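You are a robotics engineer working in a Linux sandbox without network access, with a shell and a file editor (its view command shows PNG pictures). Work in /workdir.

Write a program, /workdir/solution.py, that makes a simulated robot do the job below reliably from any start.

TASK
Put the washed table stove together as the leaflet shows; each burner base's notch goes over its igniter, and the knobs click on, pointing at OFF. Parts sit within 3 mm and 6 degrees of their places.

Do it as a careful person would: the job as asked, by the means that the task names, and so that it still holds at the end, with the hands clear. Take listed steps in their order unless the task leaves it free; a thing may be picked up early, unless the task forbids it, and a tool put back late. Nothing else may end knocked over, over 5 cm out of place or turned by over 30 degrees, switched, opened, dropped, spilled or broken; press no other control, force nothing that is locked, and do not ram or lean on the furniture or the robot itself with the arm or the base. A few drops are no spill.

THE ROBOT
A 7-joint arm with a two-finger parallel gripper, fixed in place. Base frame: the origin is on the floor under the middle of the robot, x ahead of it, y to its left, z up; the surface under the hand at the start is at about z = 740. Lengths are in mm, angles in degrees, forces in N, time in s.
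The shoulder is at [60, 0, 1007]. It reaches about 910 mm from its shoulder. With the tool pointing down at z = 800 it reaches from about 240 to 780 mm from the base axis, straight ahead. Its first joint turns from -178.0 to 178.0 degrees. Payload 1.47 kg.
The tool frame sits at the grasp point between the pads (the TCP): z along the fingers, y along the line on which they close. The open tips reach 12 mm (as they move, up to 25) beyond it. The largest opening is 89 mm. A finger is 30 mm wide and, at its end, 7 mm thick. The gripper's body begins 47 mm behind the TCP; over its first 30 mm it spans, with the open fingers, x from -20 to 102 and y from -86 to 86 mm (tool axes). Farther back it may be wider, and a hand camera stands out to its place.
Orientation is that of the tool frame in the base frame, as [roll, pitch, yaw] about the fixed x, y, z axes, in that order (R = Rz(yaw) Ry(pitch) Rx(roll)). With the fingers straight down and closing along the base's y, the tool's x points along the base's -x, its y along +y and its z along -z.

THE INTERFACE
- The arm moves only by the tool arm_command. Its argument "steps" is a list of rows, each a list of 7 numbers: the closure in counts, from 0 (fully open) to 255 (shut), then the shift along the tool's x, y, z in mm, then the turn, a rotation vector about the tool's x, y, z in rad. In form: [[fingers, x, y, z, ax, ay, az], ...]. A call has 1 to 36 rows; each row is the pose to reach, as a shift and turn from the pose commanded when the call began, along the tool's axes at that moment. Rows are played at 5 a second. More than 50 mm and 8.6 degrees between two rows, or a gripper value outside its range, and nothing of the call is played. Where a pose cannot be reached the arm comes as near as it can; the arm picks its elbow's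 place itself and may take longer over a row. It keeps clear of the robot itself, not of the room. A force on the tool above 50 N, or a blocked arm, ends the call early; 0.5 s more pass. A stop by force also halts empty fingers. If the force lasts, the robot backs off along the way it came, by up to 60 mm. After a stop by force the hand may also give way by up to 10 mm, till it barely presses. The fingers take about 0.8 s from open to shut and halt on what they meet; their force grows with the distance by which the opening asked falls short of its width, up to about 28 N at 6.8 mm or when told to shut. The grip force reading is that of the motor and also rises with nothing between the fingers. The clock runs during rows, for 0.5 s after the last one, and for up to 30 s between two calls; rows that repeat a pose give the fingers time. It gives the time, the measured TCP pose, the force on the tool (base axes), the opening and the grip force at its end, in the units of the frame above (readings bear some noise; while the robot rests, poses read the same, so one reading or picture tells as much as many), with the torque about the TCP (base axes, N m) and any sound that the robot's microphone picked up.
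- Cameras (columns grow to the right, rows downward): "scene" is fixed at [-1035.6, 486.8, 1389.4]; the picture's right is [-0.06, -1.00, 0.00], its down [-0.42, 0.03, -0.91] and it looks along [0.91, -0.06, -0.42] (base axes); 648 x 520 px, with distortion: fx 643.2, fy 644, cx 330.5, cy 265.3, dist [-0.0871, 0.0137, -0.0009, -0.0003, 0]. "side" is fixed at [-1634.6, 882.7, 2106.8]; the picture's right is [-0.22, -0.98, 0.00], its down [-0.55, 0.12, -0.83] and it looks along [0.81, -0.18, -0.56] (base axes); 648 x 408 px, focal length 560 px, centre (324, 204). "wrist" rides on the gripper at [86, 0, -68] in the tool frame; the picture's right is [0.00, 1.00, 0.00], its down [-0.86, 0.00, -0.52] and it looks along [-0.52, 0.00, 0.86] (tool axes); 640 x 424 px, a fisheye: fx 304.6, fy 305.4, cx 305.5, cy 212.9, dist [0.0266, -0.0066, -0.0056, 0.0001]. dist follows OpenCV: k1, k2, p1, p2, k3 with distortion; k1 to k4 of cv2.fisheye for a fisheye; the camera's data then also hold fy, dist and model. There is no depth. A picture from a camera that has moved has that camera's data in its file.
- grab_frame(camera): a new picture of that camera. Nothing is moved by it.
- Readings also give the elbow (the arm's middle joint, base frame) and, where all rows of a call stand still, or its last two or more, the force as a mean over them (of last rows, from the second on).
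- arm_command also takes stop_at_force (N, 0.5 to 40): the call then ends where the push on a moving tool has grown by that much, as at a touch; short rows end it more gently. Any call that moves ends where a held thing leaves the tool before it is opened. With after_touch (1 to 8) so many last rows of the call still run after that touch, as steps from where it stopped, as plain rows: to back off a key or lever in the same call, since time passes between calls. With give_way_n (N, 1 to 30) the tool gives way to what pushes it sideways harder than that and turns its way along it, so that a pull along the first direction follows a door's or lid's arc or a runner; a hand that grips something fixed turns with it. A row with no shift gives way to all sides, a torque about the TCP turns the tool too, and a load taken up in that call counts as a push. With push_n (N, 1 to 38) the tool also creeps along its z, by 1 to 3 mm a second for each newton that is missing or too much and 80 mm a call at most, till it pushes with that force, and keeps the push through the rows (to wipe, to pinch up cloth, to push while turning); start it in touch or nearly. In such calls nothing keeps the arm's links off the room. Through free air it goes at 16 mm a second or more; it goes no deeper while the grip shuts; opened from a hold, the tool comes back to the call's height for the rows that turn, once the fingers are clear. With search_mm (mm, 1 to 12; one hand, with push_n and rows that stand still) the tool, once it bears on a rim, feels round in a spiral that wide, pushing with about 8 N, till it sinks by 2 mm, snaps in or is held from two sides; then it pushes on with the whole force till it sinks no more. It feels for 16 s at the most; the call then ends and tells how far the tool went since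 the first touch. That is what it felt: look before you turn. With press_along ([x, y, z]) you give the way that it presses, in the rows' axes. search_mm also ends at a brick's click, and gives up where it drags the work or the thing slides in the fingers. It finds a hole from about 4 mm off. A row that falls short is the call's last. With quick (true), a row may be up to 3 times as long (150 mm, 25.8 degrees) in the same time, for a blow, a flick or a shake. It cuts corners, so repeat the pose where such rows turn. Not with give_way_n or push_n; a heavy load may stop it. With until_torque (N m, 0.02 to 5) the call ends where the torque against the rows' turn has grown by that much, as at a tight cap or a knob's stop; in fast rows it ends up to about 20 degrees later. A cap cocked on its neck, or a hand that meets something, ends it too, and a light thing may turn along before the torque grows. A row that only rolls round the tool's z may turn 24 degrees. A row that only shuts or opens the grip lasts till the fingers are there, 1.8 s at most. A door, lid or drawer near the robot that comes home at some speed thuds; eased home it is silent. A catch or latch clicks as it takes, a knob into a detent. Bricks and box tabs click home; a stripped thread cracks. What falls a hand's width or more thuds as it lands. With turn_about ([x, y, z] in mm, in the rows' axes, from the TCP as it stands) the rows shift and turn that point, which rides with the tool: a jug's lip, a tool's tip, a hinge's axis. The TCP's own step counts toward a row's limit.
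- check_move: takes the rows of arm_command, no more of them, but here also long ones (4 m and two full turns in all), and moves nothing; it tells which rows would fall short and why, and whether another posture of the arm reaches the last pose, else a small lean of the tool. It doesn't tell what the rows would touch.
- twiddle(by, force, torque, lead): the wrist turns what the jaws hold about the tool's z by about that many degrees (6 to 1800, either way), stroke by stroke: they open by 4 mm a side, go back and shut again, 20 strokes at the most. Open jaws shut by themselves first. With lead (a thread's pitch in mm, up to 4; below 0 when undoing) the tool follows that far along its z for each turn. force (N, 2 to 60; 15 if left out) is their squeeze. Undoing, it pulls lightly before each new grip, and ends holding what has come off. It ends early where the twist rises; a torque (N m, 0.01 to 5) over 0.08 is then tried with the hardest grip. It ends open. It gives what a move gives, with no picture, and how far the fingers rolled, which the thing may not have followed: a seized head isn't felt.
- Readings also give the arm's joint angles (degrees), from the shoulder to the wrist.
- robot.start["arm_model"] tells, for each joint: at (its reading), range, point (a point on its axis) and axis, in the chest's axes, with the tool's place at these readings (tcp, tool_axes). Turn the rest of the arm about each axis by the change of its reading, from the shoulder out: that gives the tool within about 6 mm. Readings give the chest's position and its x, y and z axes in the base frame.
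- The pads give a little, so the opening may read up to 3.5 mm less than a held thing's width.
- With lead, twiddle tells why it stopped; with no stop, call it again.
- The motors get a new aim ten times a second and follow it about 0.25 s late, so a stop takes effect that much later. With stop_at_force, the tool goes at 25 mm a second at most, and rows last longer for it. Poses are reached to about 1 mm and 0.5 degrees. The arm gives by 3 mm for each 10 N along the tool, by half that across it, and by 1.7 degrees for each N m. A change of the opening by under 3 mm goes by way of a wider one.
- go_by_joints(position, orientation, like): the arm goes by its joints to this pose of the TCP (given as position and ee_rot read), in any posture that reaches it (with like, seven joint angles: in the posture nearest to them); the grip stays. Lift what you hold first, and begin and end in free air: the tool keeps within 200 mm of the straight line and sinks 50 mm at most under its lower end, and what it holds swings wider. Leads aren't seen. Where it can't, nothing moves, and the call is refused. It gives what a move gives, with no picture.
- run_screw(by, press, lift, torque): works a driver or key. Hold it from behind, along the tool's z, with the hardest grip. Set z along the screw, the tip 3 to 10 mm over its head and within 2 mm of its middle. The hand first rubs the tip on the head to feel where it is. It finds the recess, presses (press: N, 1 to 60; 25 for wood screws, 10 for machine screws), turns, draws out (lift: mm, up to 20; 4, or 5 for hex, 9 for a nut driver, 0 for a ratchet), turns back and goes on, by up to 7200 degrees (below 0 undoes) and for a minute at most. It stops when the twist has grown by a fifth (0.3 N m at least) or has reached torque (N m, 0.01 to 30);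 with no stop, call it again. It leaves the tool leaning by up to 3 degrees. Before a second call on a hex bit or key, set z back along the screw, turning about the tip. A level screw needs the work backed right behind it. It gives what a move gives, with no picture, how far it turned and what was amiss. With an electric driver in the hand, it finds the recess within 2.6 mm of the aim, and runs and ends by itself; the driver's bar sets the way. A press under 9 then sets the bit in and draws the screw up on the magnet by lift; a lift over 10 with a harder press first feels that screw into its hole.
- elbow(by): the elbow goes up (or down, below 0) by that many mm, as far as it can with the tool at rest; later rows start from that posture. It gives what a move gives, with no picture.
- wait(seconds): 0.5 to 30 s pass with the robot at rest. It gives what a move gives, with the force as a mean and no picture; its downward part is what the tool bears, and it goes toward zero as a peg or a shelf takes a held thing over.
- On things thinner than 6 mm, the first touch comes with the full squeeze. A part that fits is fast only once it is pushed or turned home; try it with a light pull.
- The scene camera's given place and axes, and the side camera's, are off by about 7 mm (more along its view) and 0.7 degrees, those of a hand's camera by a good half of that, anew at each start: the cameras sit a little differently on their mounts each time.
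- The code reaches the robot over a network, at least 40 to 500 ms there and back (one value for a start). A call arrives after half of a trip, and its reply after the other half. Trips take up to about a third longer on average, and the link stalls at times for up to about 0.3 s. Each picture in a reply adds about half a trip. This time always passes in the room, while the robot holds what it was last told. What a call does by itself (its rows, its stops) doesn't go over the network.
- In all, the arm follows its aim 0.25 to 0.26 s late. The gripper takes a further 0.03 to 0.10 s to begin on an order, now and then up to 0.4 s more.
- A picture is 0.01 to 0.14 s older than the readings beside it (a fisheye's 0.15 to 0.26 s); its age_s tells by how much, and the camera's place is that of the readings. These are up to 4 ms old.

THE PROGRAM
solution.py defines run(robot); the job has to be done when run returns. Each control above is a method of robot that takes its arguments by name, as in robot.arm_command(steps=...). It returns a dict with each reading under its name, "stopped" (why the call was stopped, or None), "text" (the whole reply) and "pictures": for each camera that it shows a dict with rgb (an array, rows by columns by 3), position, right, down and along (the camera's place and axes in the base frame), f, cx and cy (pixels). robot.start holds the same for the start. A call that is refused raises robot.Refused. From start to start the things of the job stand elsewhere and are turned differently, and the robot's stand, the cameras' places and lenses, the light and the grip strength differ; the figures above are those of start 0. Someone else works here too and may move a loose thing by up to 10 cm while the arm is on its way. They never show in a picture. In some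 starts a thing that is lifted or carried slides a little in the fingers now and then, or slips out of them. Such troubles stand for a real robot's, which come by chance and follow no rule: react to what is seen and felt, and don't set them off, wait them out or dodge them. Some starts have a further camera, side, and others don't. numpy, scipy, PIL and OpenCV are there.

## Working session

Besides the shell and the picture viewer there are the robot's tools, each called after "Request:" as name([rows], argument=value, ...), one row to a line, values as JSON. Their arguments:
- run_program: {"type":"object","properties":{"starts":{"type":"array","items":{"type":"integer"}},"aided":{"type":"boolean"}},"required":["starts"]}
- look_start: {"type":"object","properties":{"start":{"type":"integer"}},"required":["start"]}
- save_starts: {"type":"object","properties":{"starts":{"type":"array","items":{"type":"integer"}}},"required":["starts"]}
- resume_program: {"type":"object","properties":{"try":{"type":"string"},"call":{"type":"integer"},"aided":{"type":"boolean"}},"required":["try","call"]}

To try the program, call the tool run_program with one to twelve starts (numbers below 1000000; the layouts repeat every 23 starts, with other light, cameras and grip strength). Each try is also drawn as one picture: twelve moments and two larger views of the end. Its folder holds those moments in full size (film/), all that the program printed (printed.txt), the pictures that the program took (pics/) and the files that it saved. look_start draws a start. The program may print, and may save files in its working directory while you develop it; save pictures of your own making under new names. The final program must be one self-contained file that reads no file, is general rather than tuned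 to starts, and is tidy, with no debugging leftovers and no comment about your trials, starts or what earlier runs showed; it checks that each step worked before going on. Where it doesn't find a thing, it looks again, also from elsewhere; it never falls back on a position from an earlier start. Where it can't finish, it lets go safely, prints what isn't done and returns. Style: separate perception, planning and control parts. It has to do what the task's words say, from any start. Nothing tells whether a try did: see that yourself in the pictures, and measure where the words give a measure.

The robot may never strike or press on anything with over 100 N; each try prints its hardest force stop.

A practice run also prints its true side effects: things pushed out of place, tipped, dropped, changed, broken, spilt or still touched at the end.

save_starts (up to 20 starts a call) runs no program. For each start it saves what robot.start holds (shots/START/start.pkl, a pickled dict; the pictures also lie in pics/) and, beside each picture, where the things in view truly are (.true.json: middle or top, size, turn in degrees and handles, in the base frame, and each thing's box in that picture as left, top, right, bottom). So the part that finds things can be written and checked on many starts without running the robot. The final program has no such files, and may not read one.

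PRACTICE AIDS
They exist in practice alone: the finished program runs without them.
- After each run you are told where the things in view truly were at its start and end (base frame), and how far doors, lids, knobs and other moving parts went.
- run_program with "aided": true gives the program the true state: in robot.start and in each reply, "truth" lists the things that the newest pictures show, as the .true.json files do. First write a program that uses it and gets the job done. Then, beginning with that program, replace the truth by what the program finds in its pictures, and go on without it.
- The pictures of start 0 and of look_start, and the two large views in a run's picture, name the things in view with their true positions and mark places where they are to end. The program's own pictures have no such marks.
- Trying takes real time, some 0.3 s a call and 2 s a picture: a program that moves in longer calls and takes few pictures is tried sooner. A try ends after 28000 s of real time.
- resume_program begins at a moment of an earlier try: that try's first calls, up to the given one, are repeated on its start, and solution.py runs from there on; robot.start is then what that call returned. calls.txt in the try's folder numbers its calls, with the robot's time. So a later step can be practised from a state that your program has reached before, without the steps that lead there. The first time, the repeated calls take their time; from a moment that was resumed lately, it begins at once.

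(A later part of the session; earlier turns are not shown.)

```bash
cd /workdir; wc -l src/*.py; cat dev/build.sh; cat src/c_plan.py
```

```text
  247 src/a_head.py
  692 src/b_percept.py
  345 src/c_plan.py
  143 src/d_control.py
  474 src/e_job.py
 1901 total
#!/bin/bash
# usage: build.sh            -> clean build
#        build.sh dev [more] -> with the practice hook and log lines
cd /workdir
if [ "$1" = dev ]; then shift; cat src/[a-z]_*.py dev/hook.py "$@" > solution.py; else cat src/[a-z]_*.py | grep -v '#DBG$' > solution.py; fi
python3 -c "import ast;ast.parse(open('/workdir/solution.py').read())"; wc -l solution.py

# ======================================================================================
# Planning: the arm's reach
# ======================================================================================


def tool_pose(point, yaw, lean=0.0, roll=0.0):
    """The hand pointing down with its camera toward `yaw`; a lean swings the tips that way too."""
    return level_pose(point, yaw) @ spin(-lean * Y) @ spin(roll * X) @ TOOL_DOWN


class Reach:
    """The arm's kinematics with the elbow up, and paths on which the wrist never winds past its end."""

    LOW = np.array([-170, -75, -1, 36, -75, 14, -164])
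    HIGH = np.array([170, 100, 1, 166, 75, 140, 164])

    def __init__(self, start):
        model, chest = start["arm_model"], np.array(start["chest position"], float)
        self.at = np.array(model["at"], float)
        self.points = np.array(model["point"], float) + chest
        self.axes = unit(np.array(model["axis"], float))
        self.tool = shift(*(np.array(model["tcp"]) + chest))
        self.tool[:3, :3] = np.array(model["tool_axes"], float).T
        self.shoulder = self.points[1]

    def azimuth(self, point):
        return bearing(point - self.shoulder)

    def wind(self, pose):
        """How far the camera is turned from facing straight away from the shoulder."""
        return wrap(tilt_and_yaw(pose @ TOOL_DOWN)[1] - self.azimuth(pose[:3, 3]))

    def _forward(self, joints):
        pose, points, axes = np.eye(4), [], []
        for point, axis, angle in zip(self.points, self.axes, joints - self.at):
            points.append(apply(pose, point))
            axes.append(pose[:3, :3] @ axis)
            turn = spin(axis * angle)
            turn[:3, 3] = point - turn[:3, :3] @ point
            pose = pose @ turn
        pose, axes = pose @ self.tool, np.array(axes)
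        return pose, np.hstack([np.radians(np.cross(axes, pose[:3, 3] - points)) / 5, axes]).T

    def joints(self, pose):
        """The joint angles for a pose, or None if it is not well within reach."""
        joints = np.array([self.azimuth(pose[:3, 3]), 15, 0, 105, 0, 60, -self.wind(pose)])
        free = [0, 1, 3, 4, 5, 6]
        for _ in range(14):
            now, slopes = self._forward(joints)
            miss = np.concatenate([(pose[:3, 3] - now[:3, 3]) / 5, turn_vector(pose @ inverse(now))])
            if np.linalg.norm(miss) < 0.2:
                return joints if ((joints > self.LOW) & (joints < self.HIGH)).all() else None
            slopes = slopes[:, free]
            step = np.linalg.solve(slopes.T @ slopes + 0.002 * np.eye(6), slopes.T @ miss)
            joints[free] += step * min(1.0, 30 / np.abs(step).max())
        return None

    def reaches(self, *poses):
        return all(self.joints(pose) is not None for pose in poses)

    def path(self, waypoints, step, turn):
        """Poses along straight legs through the waypoints, at most `step` and `turn` apart."""
        marks = []
        for pose in waypoints:
            tilt = tilt_and_yaw(pose @ TOOL_DOWN)[0]
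            marks.append(np.r_[pose[:3, 3], tilt, self.azimuth(pose[:3, 3]) + self.wind(pose)])
        poses = []
        for a, b in zip(marks, marks[1:]):
            count = int(np.ceil(max(np.linalg.norm((b - a)[:3]) / step, np.linalg.norm((b - a)[3:]) / turn, 1)))
            for mark in np.linspace(a, b, count + 1)[1:]:
                poses.append(shift(*mark[:3]) @ spin(mark[3:6]) @ spin(mark[6] * Z) @ TOOL_DOWN)
        return poses


def view_pose(target, distance, yaw, lean, aim=0.0):
    """The tool pose that shows the target from a distance, `aim` degrees off the fingers' side."""
    turned = tool_pose((0, 0, 0), yaw, lean)
    slant = np.radians(CAMERA_SLANT - aim)
    sight = np.array([-np.sin(slant), 0, np.cos(slant)])
    return moved_to(turned, np.asarray(target) - apply(turned, CAMERA_PLACE + distance * sight))


# ======================================================================================
# Planning: room for the hand
# ======================================================================================


def stove_cloud():
    xs, ys = np.linspace(*STOVE_X, 68), np.linspace(*STOVE_Y, 41)
    walls = [grid(a, b, z) for a, b in ((xs, STOVE_Y), (STOVE_X, ys)) for z in (0, -15, -30, -45, -60)]
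    studs = [grid(BURNER_X, (0,), 20), grid(BURNER_X, (STEM_Y,), 13), grid((140, 150, 160), (107,), -30)]
    along = np.linspace(-22, 22, 8)
    ribs = [grid(x + a, b, RIB_HEIGHT) for x in BURNER_X for a, b in ((along, RIB_FACES), (RIB_FACES, along))]
    return np.vstack([points.reshape(-1, 3) for points in walls + studs + ribs + [grid(xs[::3], ys[::3], 0)]])


def leaflet_cloud(half_width):
    """The slope behind the stove that is left to the leaflet."""
    xs = np.linspace(-half_width, half_width, 32)
    return np.vstack([grid(xs, (150 + 0.55 * h,), h - STOVE_HEIGHT)[0] for h in np.arange(0, 280, 14)])


def box_gap(points, boxes):
    """The least distance from some points to some boxes; below 0 if one is inside."""
    if not len(points):
        return np.inf
    over = np.abs(points[:, None] - boxes.mean(1)) - (boxes[:, 1] - boxes[:, 0]) / 2
    return float((np.linalg.norm(np.maximum(over, 0), axis=2) + np.minimum(over.max(2), 0)).min())


def lowest_tip(tool, opening):
    return apply(tool, np.vstack([box_corners(box) for box in finger_boxes(opening)[:2]]))[:, 2].min()


class Room:
    """The obstacles as points, to tell how far the hand and what it holds stay from them."""

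    FIXED = stove_cloud()

    def __init__(self, scene, without=None):
        clouds = [apply(part.pose, CLOUDS[part.kind]) for part in scene.parts if part is not without]
        self.points = np.vstack([apply(scene.stove, np.vstack([self.FIXED, leaflet_cloud(180)])), scene.boards] + clouds)
        self.doubtful = apply(scene.stove, leaflet_cloud(240))
        self.table = scene.table

    @staticmethod
    def _hand_gap(points, tool, opening):
        local = apply(inverse(tool), points)
        local = local[(np.abs(local - (30, 0, -130)) < (110, 120, 190)).all(1)]
        return min(box_gap(local[local[:, 2] > -95], finger_boxes(opening)), box_gap(local, HAND_BOXES) - 4)

    def gap(self, tool, opening):
        if lowest_tip(tool, opening) < self.table + 0.3:
            return -1.0
        return min(self._hand_gap(self.points, tool, opening), 30.0)

    def side_gap(self, tool, opening):
        """The gap to what stands higher than the fingertips."""
        return min(self._hand_gap(self.points[self.points[:, 2] > lowest_tip(tool, opening)], tool, opening), 30.0)

    def leaflet_gap(self, tool, opening):
        return min(self._hand_gap(self.doubtful, tool, opening), 30.0)

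    def load_gap(self, kind, pose):
        half = GRATE_HALF + WIRE if kind is GRATE else kind.radius
        local = apply(inverse(pose), self.points)
        if kind is not GRATE:
            local = np.column_stack([np.hypot(local[:, 0], local[:, 1]), np.zeros(len(local)), local[:, 2]])
        return box_gap(local, np.array([[(-half, -half, 0), (half, half, kind.height)]], float))


# ======================================================================================
# Planning: grasps, views and paths
# ======================================================================================


@dataclass(eq=False)
class Grasp:
    hand: np.ndarray    # the tool's pose in the part's frame
    width: float        # of the part between the pads
    play: float         # how much wider the fingers come and go
    cost: float

    @property
    def opening(self):
        return self.width + self.play


def pad_on(point, yaw, lean, roll, width, depth, along=0.0):
    """The tool pose that has a point between the pads, `depth` from their ends."""
    return tool_pose(point, yaw, lean, roll) @ shift(x=-along, z=depth - tip_reach(width))


def upright_grasps(width, low, high, yaws, plays, leans=(0, 10, -10, 20, -20, 28)):
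    """Grasps on two opposite sides of a part, with the pads reaching from its height `low` up."""
    for yaw, lean, play in itertools.product(yaws, leans, plays):
        along, slant = -np.clip(lean / 3, -6, 6), np.radians(abs(lean))
        depth = ((high - low) / 2 - (15 - abs(along)) * np.sin(slant)) / np.cos(slant)
        hand = pad_on(Z * (low + high) / 2, yaw, lean, 0, width, depth, along)
        yield Grasp(hand, width, play, 0.08 * abs(lean) + 0.1 * (plays[0] - play))


def grasps_for(kind):
    yaws = np.arange(0, 360, 10.0)
    if kind is PAN:
        pinches = list(upright_grasps(5, PAN_LIP, kind.height, (90, -90), (10,), (0, 8, -8)))
        return [Grasp(spin(Z * yaw) @ shift(PAN_PINCH) @ pinch.hand, pinch.width, pinch.play, 3 * pinch.cost)
                for yaw in yaws for pinch in pinches]
    if kind is GRATE:
        return [Grasp(pad_on(radial(yaw) * 52 + PRONG_HEIGHT * Z, yaw + turn, lean, roll, 2 * WIRE, 20), 2 * WIRE, 16,
                      0.06 * np.hypot(lean, roll) + (turn == 0))
                for yaw, turn, lean, roll in itertools.product((45, 135, 225, 315), (180, 0), *[(0, 10, -10, 20, -20)] * 2)]
    low, high = {"base": (2, BASE_BODY), "ring": (2, kind.height), "cap": (4, kind.height), "knob": (1.5, KNOB_SKIRT)}[kind.family]
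    grasps = list(upright_grasps(2 * kind.radius, low, high, yaws, (14, 8)))
    if kind.family == "base":
        for grasp in grasps:
            grasp.cost += 2 * grasp.hand[0, 1] ** 4
    if kind is KNOB:
        grasps += upright_grasps(2 * KNOB_BAR[0], KNOB_SKIRT + 1.2, kind.height, (90, -90), (14, 8))
        for grasp in grasps:
            grasp.cost += 2.5
        grasps += upright_grasps(2 * KNOB_BAR[1], KNOB_SKIRT + 1.2, kind.height, (0, 180), (14, 8))
    return grasps


def place_of(scene, kind, side):
    """Where a part is to end, with its notch to the igniter in front or its pointer to OFF."""
    point = scene.at(BURNER_X[side], STEM_Y if kind is KNOB else 0, kind.seat)
    return level_pose(point, scene.back + (180 if kind.family == "base" else 0))


def seat_of(scene, kind, side):
    """That place, shifted onto the middle of the part below if that is what takes it."""
    place = place_of(scene, kind, side)
    below = scene.fitted({"ring": "base", "cap": "ring"}.get(kind.family), side)
    return moved_to(place, (*below.middle[:2], place[2, 3])) if below else place


def raised(pose, height):
    return shift(z=height) @ pose


def backed(tool, distance):
    return tool @ shift(z=-distance)


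class Planner:
    """Chooses grasps, views and paths."""

    APPROACH, EASY_REACH = 40.0, 480.0

    def __init__(self, reach, scene):
        self.reach, self.scene = reach, scene

    def _hand_cost(self, room, tool, grasp, rise):
        """How awkward it is to have the hand there, and to get to it; infinite if it can't be."""
        wind = abs(self.reach.wind(tool))
        if wind > 160 or min(room.gap(tool, grasp.width), room.gap(tool, grasp.opening)) < 0.3:
            return np.inf
        gap = min(room.side_gap(backed(tool, back), grasp.opening) for back in (0, 15, self.APPROACH))
        if gap < 1 or not self.reach.reaches(tool, backed(tool, self.APPROACH), raised(tool, rise)):
            return np.inf
        return 0.6 * max(0, 9 - gap) + 0.1 * max(0, 15 - room.leaflet_gap(tool, grasp.opening)) + (wind / 120) ** 2

    def landing(self, kind, seat, grasp, hand, room):
        """The cheapest of the seat's equal turns for a part that is held so, and its cost."""
        step = kind.period or 15
        seats = sorted((seat @ spin(Z * turn) for turn in np.arange(0, 360, step)), key=lambda pose: abs(self.reach.wind(pose @ hand)))
        best = np.inf, None
        for pose in seats:
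            if (self.reach.wind(pose @ hand) / 120) ** 2 < best[0] - 0.05:
                best = min(best, (self._hand_cost(room, pose @ hand, grasp, 60), pose), key=lambda pair: pair[0])
        return best

    def grasp(self, part, seat):
        """The best grasp with which a part can be both taken and set on its seat, or None."""
        room = Room(self.scene, without=part)
        rise = max(30.0, self.scene.top + 20 - part.pose[2, 3])

        def least(grasp):
            return grasp.cost + (self.reach.wind(part.pose @ grasp.hand) / 120) ** 2

        best = np.inf, None
        for grasp in sorted(grasps_for(part.kind), key=least):
            if least(grasp) >= best[0]:
                break
            tool = part.pose @ grasp.hand
            cost = grasp.cost + self._hand_cost(room, tool, grasp, rise)
            cost += 1.5 * self.scene.hides(part.pose[:3, 3], apply(tool, CAMERA_PLACE))
            if cost < best[0] - 0.05:
                cost += self.landing(part.kind, seat, grasp, grasp.hand, room)[0]
                best = min(best, (cost, grasp), key=lambda pair: pair[0])
        return best[1]

    def viewpoint(self, target, distance, choices):
        """The first of the (yaw, lean, aim) choices that is in reach and clear, or None."""
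        room = Room(self.scene)
        for extra, (yaw, lean, aim) in itertools.product((0, 35, 70), choices):
            pose = view_pose(target, distance + extra, yaw, lean, aim)
            if min(room.gap(pose, FULL_OPENING), room.leaflet_gap(pose, FULL_OPENING) + 5) >= 12 and self.reach.reaches(pose):
                return pose
        return None

    def overhead(self, target, distance, yaw=None, aslant=False):
        """A view of the target from as nearly above as the arm allows, or else from one side."""
        out = self.reach.azimuth(target)
        yaws = sorted(out + np.array([0, 45, -45, 90, -90, 135, -135]), key=lambda y: abs(wrap(y - (out if yaw is None else yaw))))
        slants = ((0, 3), (10, 0)) if aslant else ((20, 11), (8, 16), (0, 14), (30, 10), (-15, 0))
        return self.viewpoint(target, distance, [(y, lean, aim) for lean, aim in slants for y in yaws])

    def _climb(self, pose, z):
        """Waypoints up to the height z: straight above the pose, then toward easy reach if they must."""
        top = raised(pose, max(0.0, z - pose[2, 3]))
        if z <= pose[2, 3] or self.reach.reaches(top):
            return [top]
        out = (pose[:3, 3] - self.reach.shoulder) * (1, 1, 0)
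        easier = shift(*(unit(out) * np.sign(self.EASY_REACH - np.linalg.norm(out)) * 12))
        poses = [pose]
        while pose[2, 3] < z - 0.1:
            pose = raised(pose, min(20.0, z - pose[2, 3]))
            for _ in range(8):
                if self.reach.reaches(pose):
                    break
                pose = easier @ pose
            poses = poses + [pose] if apart(pose, poses[0]) > 1 else [pose]
        return poses

    def route(self, start, goal, opening, load=None):
        """Waypoints from start to goal, straight or up, across and down, as low as leaves a safe gap.

        `load` is the part in the fingers and its pose in the tool's frame."""
        room = Room(self.scene, load[0] if load else None)

        def gap(pose):
            hand = min(room.gap(pose, opening), room.leaflet_gap(pose, opening) + 15)
            return min(hand, room.load_gap(load[0].kind, pose @ load[1])) if load else hand

        def inward(pose):
            x, y, _ = apply(inverse(self.scene.stove), pose[:3, 3])
            return moved_to(pose, (*self.scene.at(x, np.clip(y, -60, 0))[:2], pose[2, 3]))

        def ways():
            yield [start, goal]
            lowest, highest = sorted((start[2, 3], goal[2, 3]))
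            for z in np.r_[np.arange(lowest + 20, highest, 20), highest + np.array([0, 25, 50, 80, 120])]:
                up, down = self._climb(start, z), self._climb(goal, z)[::-1]
                yield up + down
                yield up + [inward(up[-1]), inward(down[0])] + down

        best = 2.0, None
        for way in ways():
            poses = [way[0]] + self.reach.path(way, 20, 12)
            least = np.inf
            for pose in poses:
                least = min(least, gap(pose))
                if least <= best[0]:
                    break
            if least > best[0] and self.reach.reaches(*(pose for pose in poses[::3] + way if not np.allclose(pose, start))):
                best = least, way + [goal]
                if least >= 14:
                    break
        if best[1] is None:
            return None
        return [pose for before, pose in zip([start] + best[1], best[1]) if not np.allclose(before, pose)] or [goal]
```

```bash
cd /workdir; cat src/a_head.py; cat src/d_control.py
```

```text
"""Puts the table stove together: pans, burner bases, flame rings, caps, grates, knobs.

Perception fits outline models of the parts to the wrist camera's pictures, planning picks
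views, grasps and paths that are in reach and clear, control moves the arm, and the job at
the end ties them together. Lengths are in mm, angles in degrees, poses are 4 x 4 matrices.
"""
import itertools
from collections import Counter
from contextlib import suppress
from dataclasses import dataclass, field

import cv2
import numpy as np
from scipy.spatial.transform import Rotation

# ======================================================================================
# Geometry
# ======================================================================================

X, Y, Z = np.eye(3)


def shift(x=0.0, y=0.0, z=0.0):
    pose = np.eye(4)
    pose[:3, 3] = x, y, z
    return pose


def spin(vector):
    """The turn about a rotation vector that is given in degrees."""
    pose = np.eye(4)
    pose[:3, :3] = cv2.Rodrigues(np.radians(np.asarray(vector, float)))[0]
    return pose


def inverse(pose):
    return np.linalg.inv(pose)


def apply(pose, points):
    return np.asarray(points, float) @ pose[:3, :3].T + pose[:3, 3]


def wrap(angle, period=360.0):
    return (angle + period / 2) % period - period / 2


def unit(vectors):
    return vectors / (np.linalg.norm(vectors, axis=-1, keepdims=True) + 1e-12)


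def radial(angles):
    a = np.radians(angles)
    return np.stack([np.cos(a), np.sin(a), np.zeros_like(a)], -1)


def bearing(vector):
    return float(np.degrees(np.arctan2(vector[1], vector[0])))


def turn_vector(pose):
    return Rotation.from_matrix(pose[:3, :3]).as_rotvec(degrees=True)


def tilt_and_yaw(pose):
    """Splits an upright pose's turn into a level rotation vector and a turn about the vertical."""
    axis = np.cross(Z, pose[:3, 2])
    tilt = unit(axis) * np.degrees(np.arctan2(np.linalg.norm(axis), pose[2, 2]))
    return tilt, bearing((spin(-tilt) @ pose)[:3, 0])


def tilt_of(pose):
    return float(np.degrees(np.arccos(np.clip(pose[2, 2], -1, 1))))


def level_pose(point, yaw):
    return shift(*point) @ spin(Z * yaw)


def moved_to(pose, point):
    return shift(*(np.asarray(point) - pose[:3, 3])) @ pose


def apart(a, b):
    return float(np.linalg.norm(a[:2, 3] - b[:2, 3]))


def grid(xs, ys, z):
    x, y = np.meshgrid(xs, ys)
    return np.stack([x, y, np.full_like(x, z, dtype=float)], -1)


def box_corners(box):
    return np.array(list(itertools.product(*zip(*box))), float)


# ======================================================================================
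# What the things and the hand measure
# ======================================================================================


@dataclass(frozen=True)
class Kind:
    """A sort of part. Its frame is at the middle of its foot, x toward its notch or pointer."""
    name: str
    family: str
    radius: float
    height: float
    bore: float = 0.0
    seat: float = 0.0       # height of its foot over the stove's top, once in place
    lead_in: float = 0.0    # height over that seat at which it begins to engage
    period: float = 0.0     # the turn after which it looks the same; 0 if it is round


PAN = Kind("drip pan", "pan", 59.5, 14, 27.2, 0, 20)
LARGE_BASE = Kind("large burner base", "base", 29.1, 17, 11, 5, 15, 360)
SMALL_BASE = Kind("small burner base", "base", 23.1, 17, 8.5, 5, 15, 360)
LARGE_RING = Kind("large flame ring", "ring", 26.8, 12, 16.5, 17, 5)
SMALL_RING = Kind("small flame ring", "ring", 20.8, 12, 14, 17, 5)
LARGE_CAP = Kind("large burner cap", "cap", 28.9, 14, 0, 23, 6)
SMALL_CAP = Kind("small burner cap", "cap", 22.9, 14, 0, 23, 6)
GRATE = Kind("wire grate", "grate", 108, 50, 0, 0, 8, 90)
KNOB = Kind("gas knob", "knob", 18, 24, 0, 3, 10, 360)
KINDS = (PAN, LARGE_BASE, SMALL_BASE, LARGE_RING, SMALL_RING, LARGE_CAP, SMALL_CAP, GRATE, KNOB)

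BASE_BODY, NOTCH_DEPTH, NOTCH_HALF = 12.2, 8.0, 3.7
CAP_SPIGOT = 6.0
KNOB_SKIRT, KNOB_BAR, KNOB_STRIPE = 10.0, (17.0, 6.0), 25.0
PAN_LIP, PAN_PINCH = 7.0, 56.6
WIRE, GRATE_HALF, PRONG_HEIGHT, PRONG_TIP = 3.35, 74.0, 46.4, 34.0
GRATE_WIRES = np.array([apply(spin(Z * (45 + 90 * k)), ends) for k in range(4) for ends in (
    [(104.6, 0, 3.5), (0, 104.6, 3.5)],
    [(104.6, 0, 3.5), (97.5, 0, 40)],
    [(97.5, 0, 40), (86, 0, PRONG_HEIGHT)],
    [(86, 0, PRONG_HEIGHT), (PRONG_TIP, 0, PRONG_HEIGHT)])])

# The stove's frame lies in its top, midway between the jets: x to the small burner, y to OFF.
STOVE_HEIGHT, STOVE_X, STOVE_Y = 66.0, (-200.0, 200.0), (-146.0, 94.0)
BURNER_X, JET_RADII, STEM_Y = (-98.0, 98.0), (9.75, 7.27), -120.0
RIB_FACES, RIB_HEIGHT = np.array([-84.0, -78.0, 78.0, 84.0]), 5.0
BOARD_HEIGHT = 8.0
TABLE_GUESS = 740.0

TOOL_DOWN = np.diag([1.0, -1.0, -1.0, 1.0])
FULL_OPENING = 89.0
CAMERA_PLACE, CAMERA_SLANT = np.array([86.5, 0.0, -67.7]), 31.1


def tip_reach(opening):
    """How far the fingertips stand beyond the TCP; they swing on links of 55 mm."""
    return float(np.sqrt(55.0 ** 2 - (opening / 2 - 9.0) ** 2) - 30.0)


def finger_boxes(opening):
    """Boxes, as low and high corners in the tool frame, that enclose both fingers."""
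    tip, pad = tip_reach(opening), opening / 2
    boxes = []
    for half, thick, start, end in ((15, 7.5, 0, 14), (15, 13, 14, 30), (16, 21, 30, 46), (18, 36, 46, 75)):
        boxes.append([(-half, pad, tip - end), (half, pad + thick, tip - start)])
        boxes.append([(-half, -pad - thick, tip - end), (half, -pad, tip - start)])
    return np.array(boxes, float)


HAND_BOXES = np.array([[(-20, -86, -110), (20, 86, -47)],
                       [(0, -24, -125), (104, 24, -47)],
                       [(-45, -62, -290), (45, 62, -77)]], float)


def kind_cloud(kind):
    """Points on a part's surface, in its own frame."""
    if kind is GRATE:
        steps = np.linspace(0, 1, 24)[:, None, None]
        axes = (GRATE_WIRES[:, 0] * (1 - steps) + GRATE_WIRES[:, 1] * steps).reshape(-1, 3)
        return np.vstack([axes + WIRE * way for way in (X, -X, Y, -Y, Z)] + [axes - WIRE * Z])
    ring = radial(np.arange(0, 360, 5.0 if kind is PAN else 10.0))
    if kind is KNOB:
        bar = grid(np.linspace(-KNOB_BAR[0], KNOB_BAR[0], 6), (-KNOB_BAR[1], KNOB_BAR[1]), kind.height)
        return np.vstack([ring * kind.radius, ring * kind.radius + KNOB_SKIRT * Z, bar.reshape(-1, 3)])
    if kind is PAN:
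        return np.vstack([ring * kind.radius + kind.height * Z, ring * kind.radius + 4 * Z, ring * 42 + 3 * Z])
    shoulder = BASE_BODY if kind.family == "base" else kind.height
    foot = CAP_SPIGOT if kind.family == "cap" else 0
    return np.vstack([ring * kind.radius + foot * Z, ring * kind.radius + shoulder * Z,
                      ring * 15 + kind.height * Z, ring * 14])


CLOUDS = {kind: kind_cloud(kind) for kind in KINDS}


@dataclass(eq=False)
class Part:
    kind: Kind
    pose: np.ndarray
    support: float = 1.0
    side: int = None    # the burner that it has been put on

    @property
    def middle(self):
        return apply(self.pose, Z * self.kind.height / 2)


@dataclass(eq=False)
class Scene:
    """What is known of the table: the stove, the parts, and the boards that they dry on."""
    stove: np.ndarray
    white: np.ndarray = field(default_factory=lambda: np.ones(3))
    parts: list = field(default_factory=list)
    boards: np.ndarray = field(default_factory=lambda: np.zeros((0, 3)))

    @property
    def top(self):
        return self.stove[2, 3]

    @property
    def table(self):
        return self.top - STOVE_HEIGHT

    @property
    def back(self):
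        return bearing(self.stove[:3, 1])

    @property
    def loose(self):
        return [part for part in self.parts if part.side is None]

    def at(self, x, y, z=0.0):
        return apply(self.stove, (x, y, z))

    def over_stove(self, points, margin=0.0):
        x, y, _ = np.moveaxis(apply(inverse(self.stove), points), -1, 0)
        return (np.abs(x) < STOVE_X[1] + margin) & (y > STOVE_Y[0] - margin) & (y < STOVE_Y[1] + margin)

    def hides(self, points, eye):
        """Which of the points the stove's body hides from an eye above it."""
        share = (self.top - points[..., 2:]) / np.maximum(eye[2] - points[..., 2:], 1.0)
        return (points[..., 2] < self.top - 20) & self.over_stove(points + share * (eye - points), 1.0)

    def fitted(self, family, side):
        """The part of this family that has been put on a burner, or None."""
        return next((part for part in self.parts if part.kind.family == family and part.side == side), None)

    def move_stove(self, pose):
        for part in self.parts:
            if part.side is not None:
                part.pose = pose @ inverse(self.stove) @ part.pose
        self.stove = pose


# ======================================================================================
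# Control
# ======================================================================================


class Trouble(Exception):
    """A step did not work out; it may be tried again."""


class Stuck(Exception):
    """The job cannot be finished."""


class Arm:
    """Moves the hand in straight lines and takes its pictures.

    Single readings scatter round the commanded pose, so `aim` follows that pose by dead reckoning
    and is only drawn toward them."""

    MOST_ROWS, ROW_TURN, TRUST = 34, 7.8, 0.35

    def __init__(self, robot):
        self.robot = robot
        self.reading = robot.start
        self.reach = Reach(robot.start)
        self.mount = np.eye(4)
        self.camera_place, self.offset = CAMERA_PLACE, np.zeros(3)
        self.counts = 0
        self.aim = self.tool
        self.snaps = 0

    @property
    def tool(self):
        pose = shift(*(self.reading["position"] + self.offset))
        pose[:3, :3] = Rotation.from_euler("xyz", self.reading["ee_rot"], degrees=True).as_matrix()
        return pose

    @property
    def opening(self):
        return float(self.reading["grip_width"])

    def look(self):
        picture = self.robot.grab_frame(camera="wrist")["pictures"]["wrist"]
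        tool = self.tool
        view = View(picture, moved_to(tool, picture["position"] - tool[:3, :3] @ self.camera_place), self.opening, self.mount)
        view.reading = tool
        dev_save(view, picture) #DBG
        return view

    def match_readings(self, views):
        """Takes out the steady offset between the tool's readings and the camera's given places."""
        rows = [np.hstack([view.reading[:3, :3], np.eye(3)]) for view in views] + [0.5 * np.eye(3, 6)]
        gaps = [view.given[:3, 3] - view.reading[:3, 3] for view in views] + [0.5 * CAMERA_PLACE]
        self.camera_place, offset = np.linalg.lstsq(np.vstack(rows), np.concatenate(gaps), rcond=None)[0].reshape(2, 3)
        self.offset = self.offset + offset
        self.aim = shift(*offset) @ self.aim

    def _call(self, control, aim=None, **arguments):
        try:
            self.reading = reading = control(**arguments)
        except self.robot.Refused as refusal:
            raise Trouble(f"a move was refused ({refusal})") from refusal
        self.snaps += "snap" in str(reading.get("heard"))
        miss = inverse(aim) @ self.tool if aim is not None else None
        if miss is None or reading["stopped"] or np.linalg.norm(miss[:3, 3]) > 3.5 or np.linalg.norm(turn_vector(miss)) > 1.5:
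            self.aim = self.tool
        else:
            self.aim = aim @ twist(self.TRUST * np.r_[miss[:3, 3], turn_vector(miss)])

    def _play(self, poses, **options):
        back = inverse(self.aim)
        rows = [[self.counts, *map(float, local[:3, 3]), *map(float, np.radians(turn_vector(local)))]
                for local in (back @ pose for pose in poses)]
        self._call(self.robot.arm_command, poses[-1], steps=rows, **options)

    def _check_arrival(self, goal, within=8.0):
        if self.reading["stopped"]:
            raise Trouble("the arm was " + self.reading["stopped"])
        miss = inverse(goal) @ self.tool
        if np.linalg.norm(miss[:3, 3]) > within or np.linalg.norm(turn_vector(miss)) > 3:
            raise Trouble("the arm fell short of its aim")

    def follow(self, waypoints, step=45.0, rest=1):
        """Goes through the waypoints; raises Trouble if the arm is stopped or falls short."""
        poses = self.reach.path([self.aim] + list(waypoints), step, self.ROW_TURN)
        while poses:
            back = inverse(self.aim)
            turned = [np.linalg.norm(turn_vector(back @ pose)) > 165 for pose in poses[:self.MOST_ROWS]]
            count = turned.index(True) if any(turned) else len(turned)
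            rows, poses = poses[:count], poses[count:]
            self._play(rows + rows[-1:] * (0 if poses else rest))
            self._check_arrival(rows[-1])

    def probe(self, goal, force, step):
        """Goes slowly toward the goal; tells whether it met something on the way."""
        step = max(step, np.linalg.norm(goal[:3, 3] - self.aim[:3, 3]) / (self.MOST_ROWS - 1))
        poses = self.reach.path([self.aim, goal], step, self.ROW_TURN)
        self._play(poses + poses[-1:], stop_at_force=force)
        if "force" in (self.reading["stopped"] or ""):
            return True
        self._check_arrival(goal, 4 + 0.45 * force)
        return False

    def _push_down(self, poses, force, **options):
        self._play(poses, push_n=force, press_along=(self.aim[:3, :3].T @ -Z).tolist(), **options)
        self.aim = moved_to(self.aim, (*self.aim[:2, 3], self.tool[2, 3]))

    def wiggle_in(self, radius, force):
        """Pushes down lightly while going round in circles that widen and close again."""
        shares = np.linspace(0, 1, self.MOST_ROWS)
        offsets = radial(1440 * shares) * radius * np.sqrt(4 * shares * (1 - shares))[:, None]
        self._push_down([shift(*offset) @ self.aim for offset in offsets], force)

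    def feel_in(self, width, force):
        """Feels round in a spiral for the place where the held part sinks."""
        self._push_down([self.aim] * 3, force, search_mm=width)
        self.aim = self.tool
        log(' feel', self.reading['text'].split('chest axes')[1][56:].split('truth')[0].replace('\n', ' | ')[:260]) #DBG

    def swing_to(self, pose):
        """Goes by the joints, to the posture with the elbow up."""
        angles = Rotation.from_matrix(pose[:3, :3]).as_euler("xyz", degrees=True)
        joints = self.reach.joints(pose)
        if joints is None:
            raise Trouble("the pose is out of reach")
        self._call(self.robot.go_by_joints, position=pose[:3, 3].tolist(), orientation=angles.tolist(), like=joints.tolist())
        self._check_arrival(pose)

    def lift_elbow(self):
        """Brings the elbow back up if it has wandered off to one side."""
        if abs(self.reading["joint angles"][2]) > 40:
            log(' elbow', self.reading["joint angles"][2]) #DBG
            with suppress(Trouble):
                self._call(self.robot.elbow, self.aim, by=200)

    def set_opening(self, opening):
        """Sets the opening for the moves that follow."""
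        self.counts = int(np.clip(round((FULL_OPENING + 0.6 - opening) / 0.352), 0, 255))

    def grip(self, opening):
        self.set_opening(opening)
        self._play([self.aim] * 3)
```

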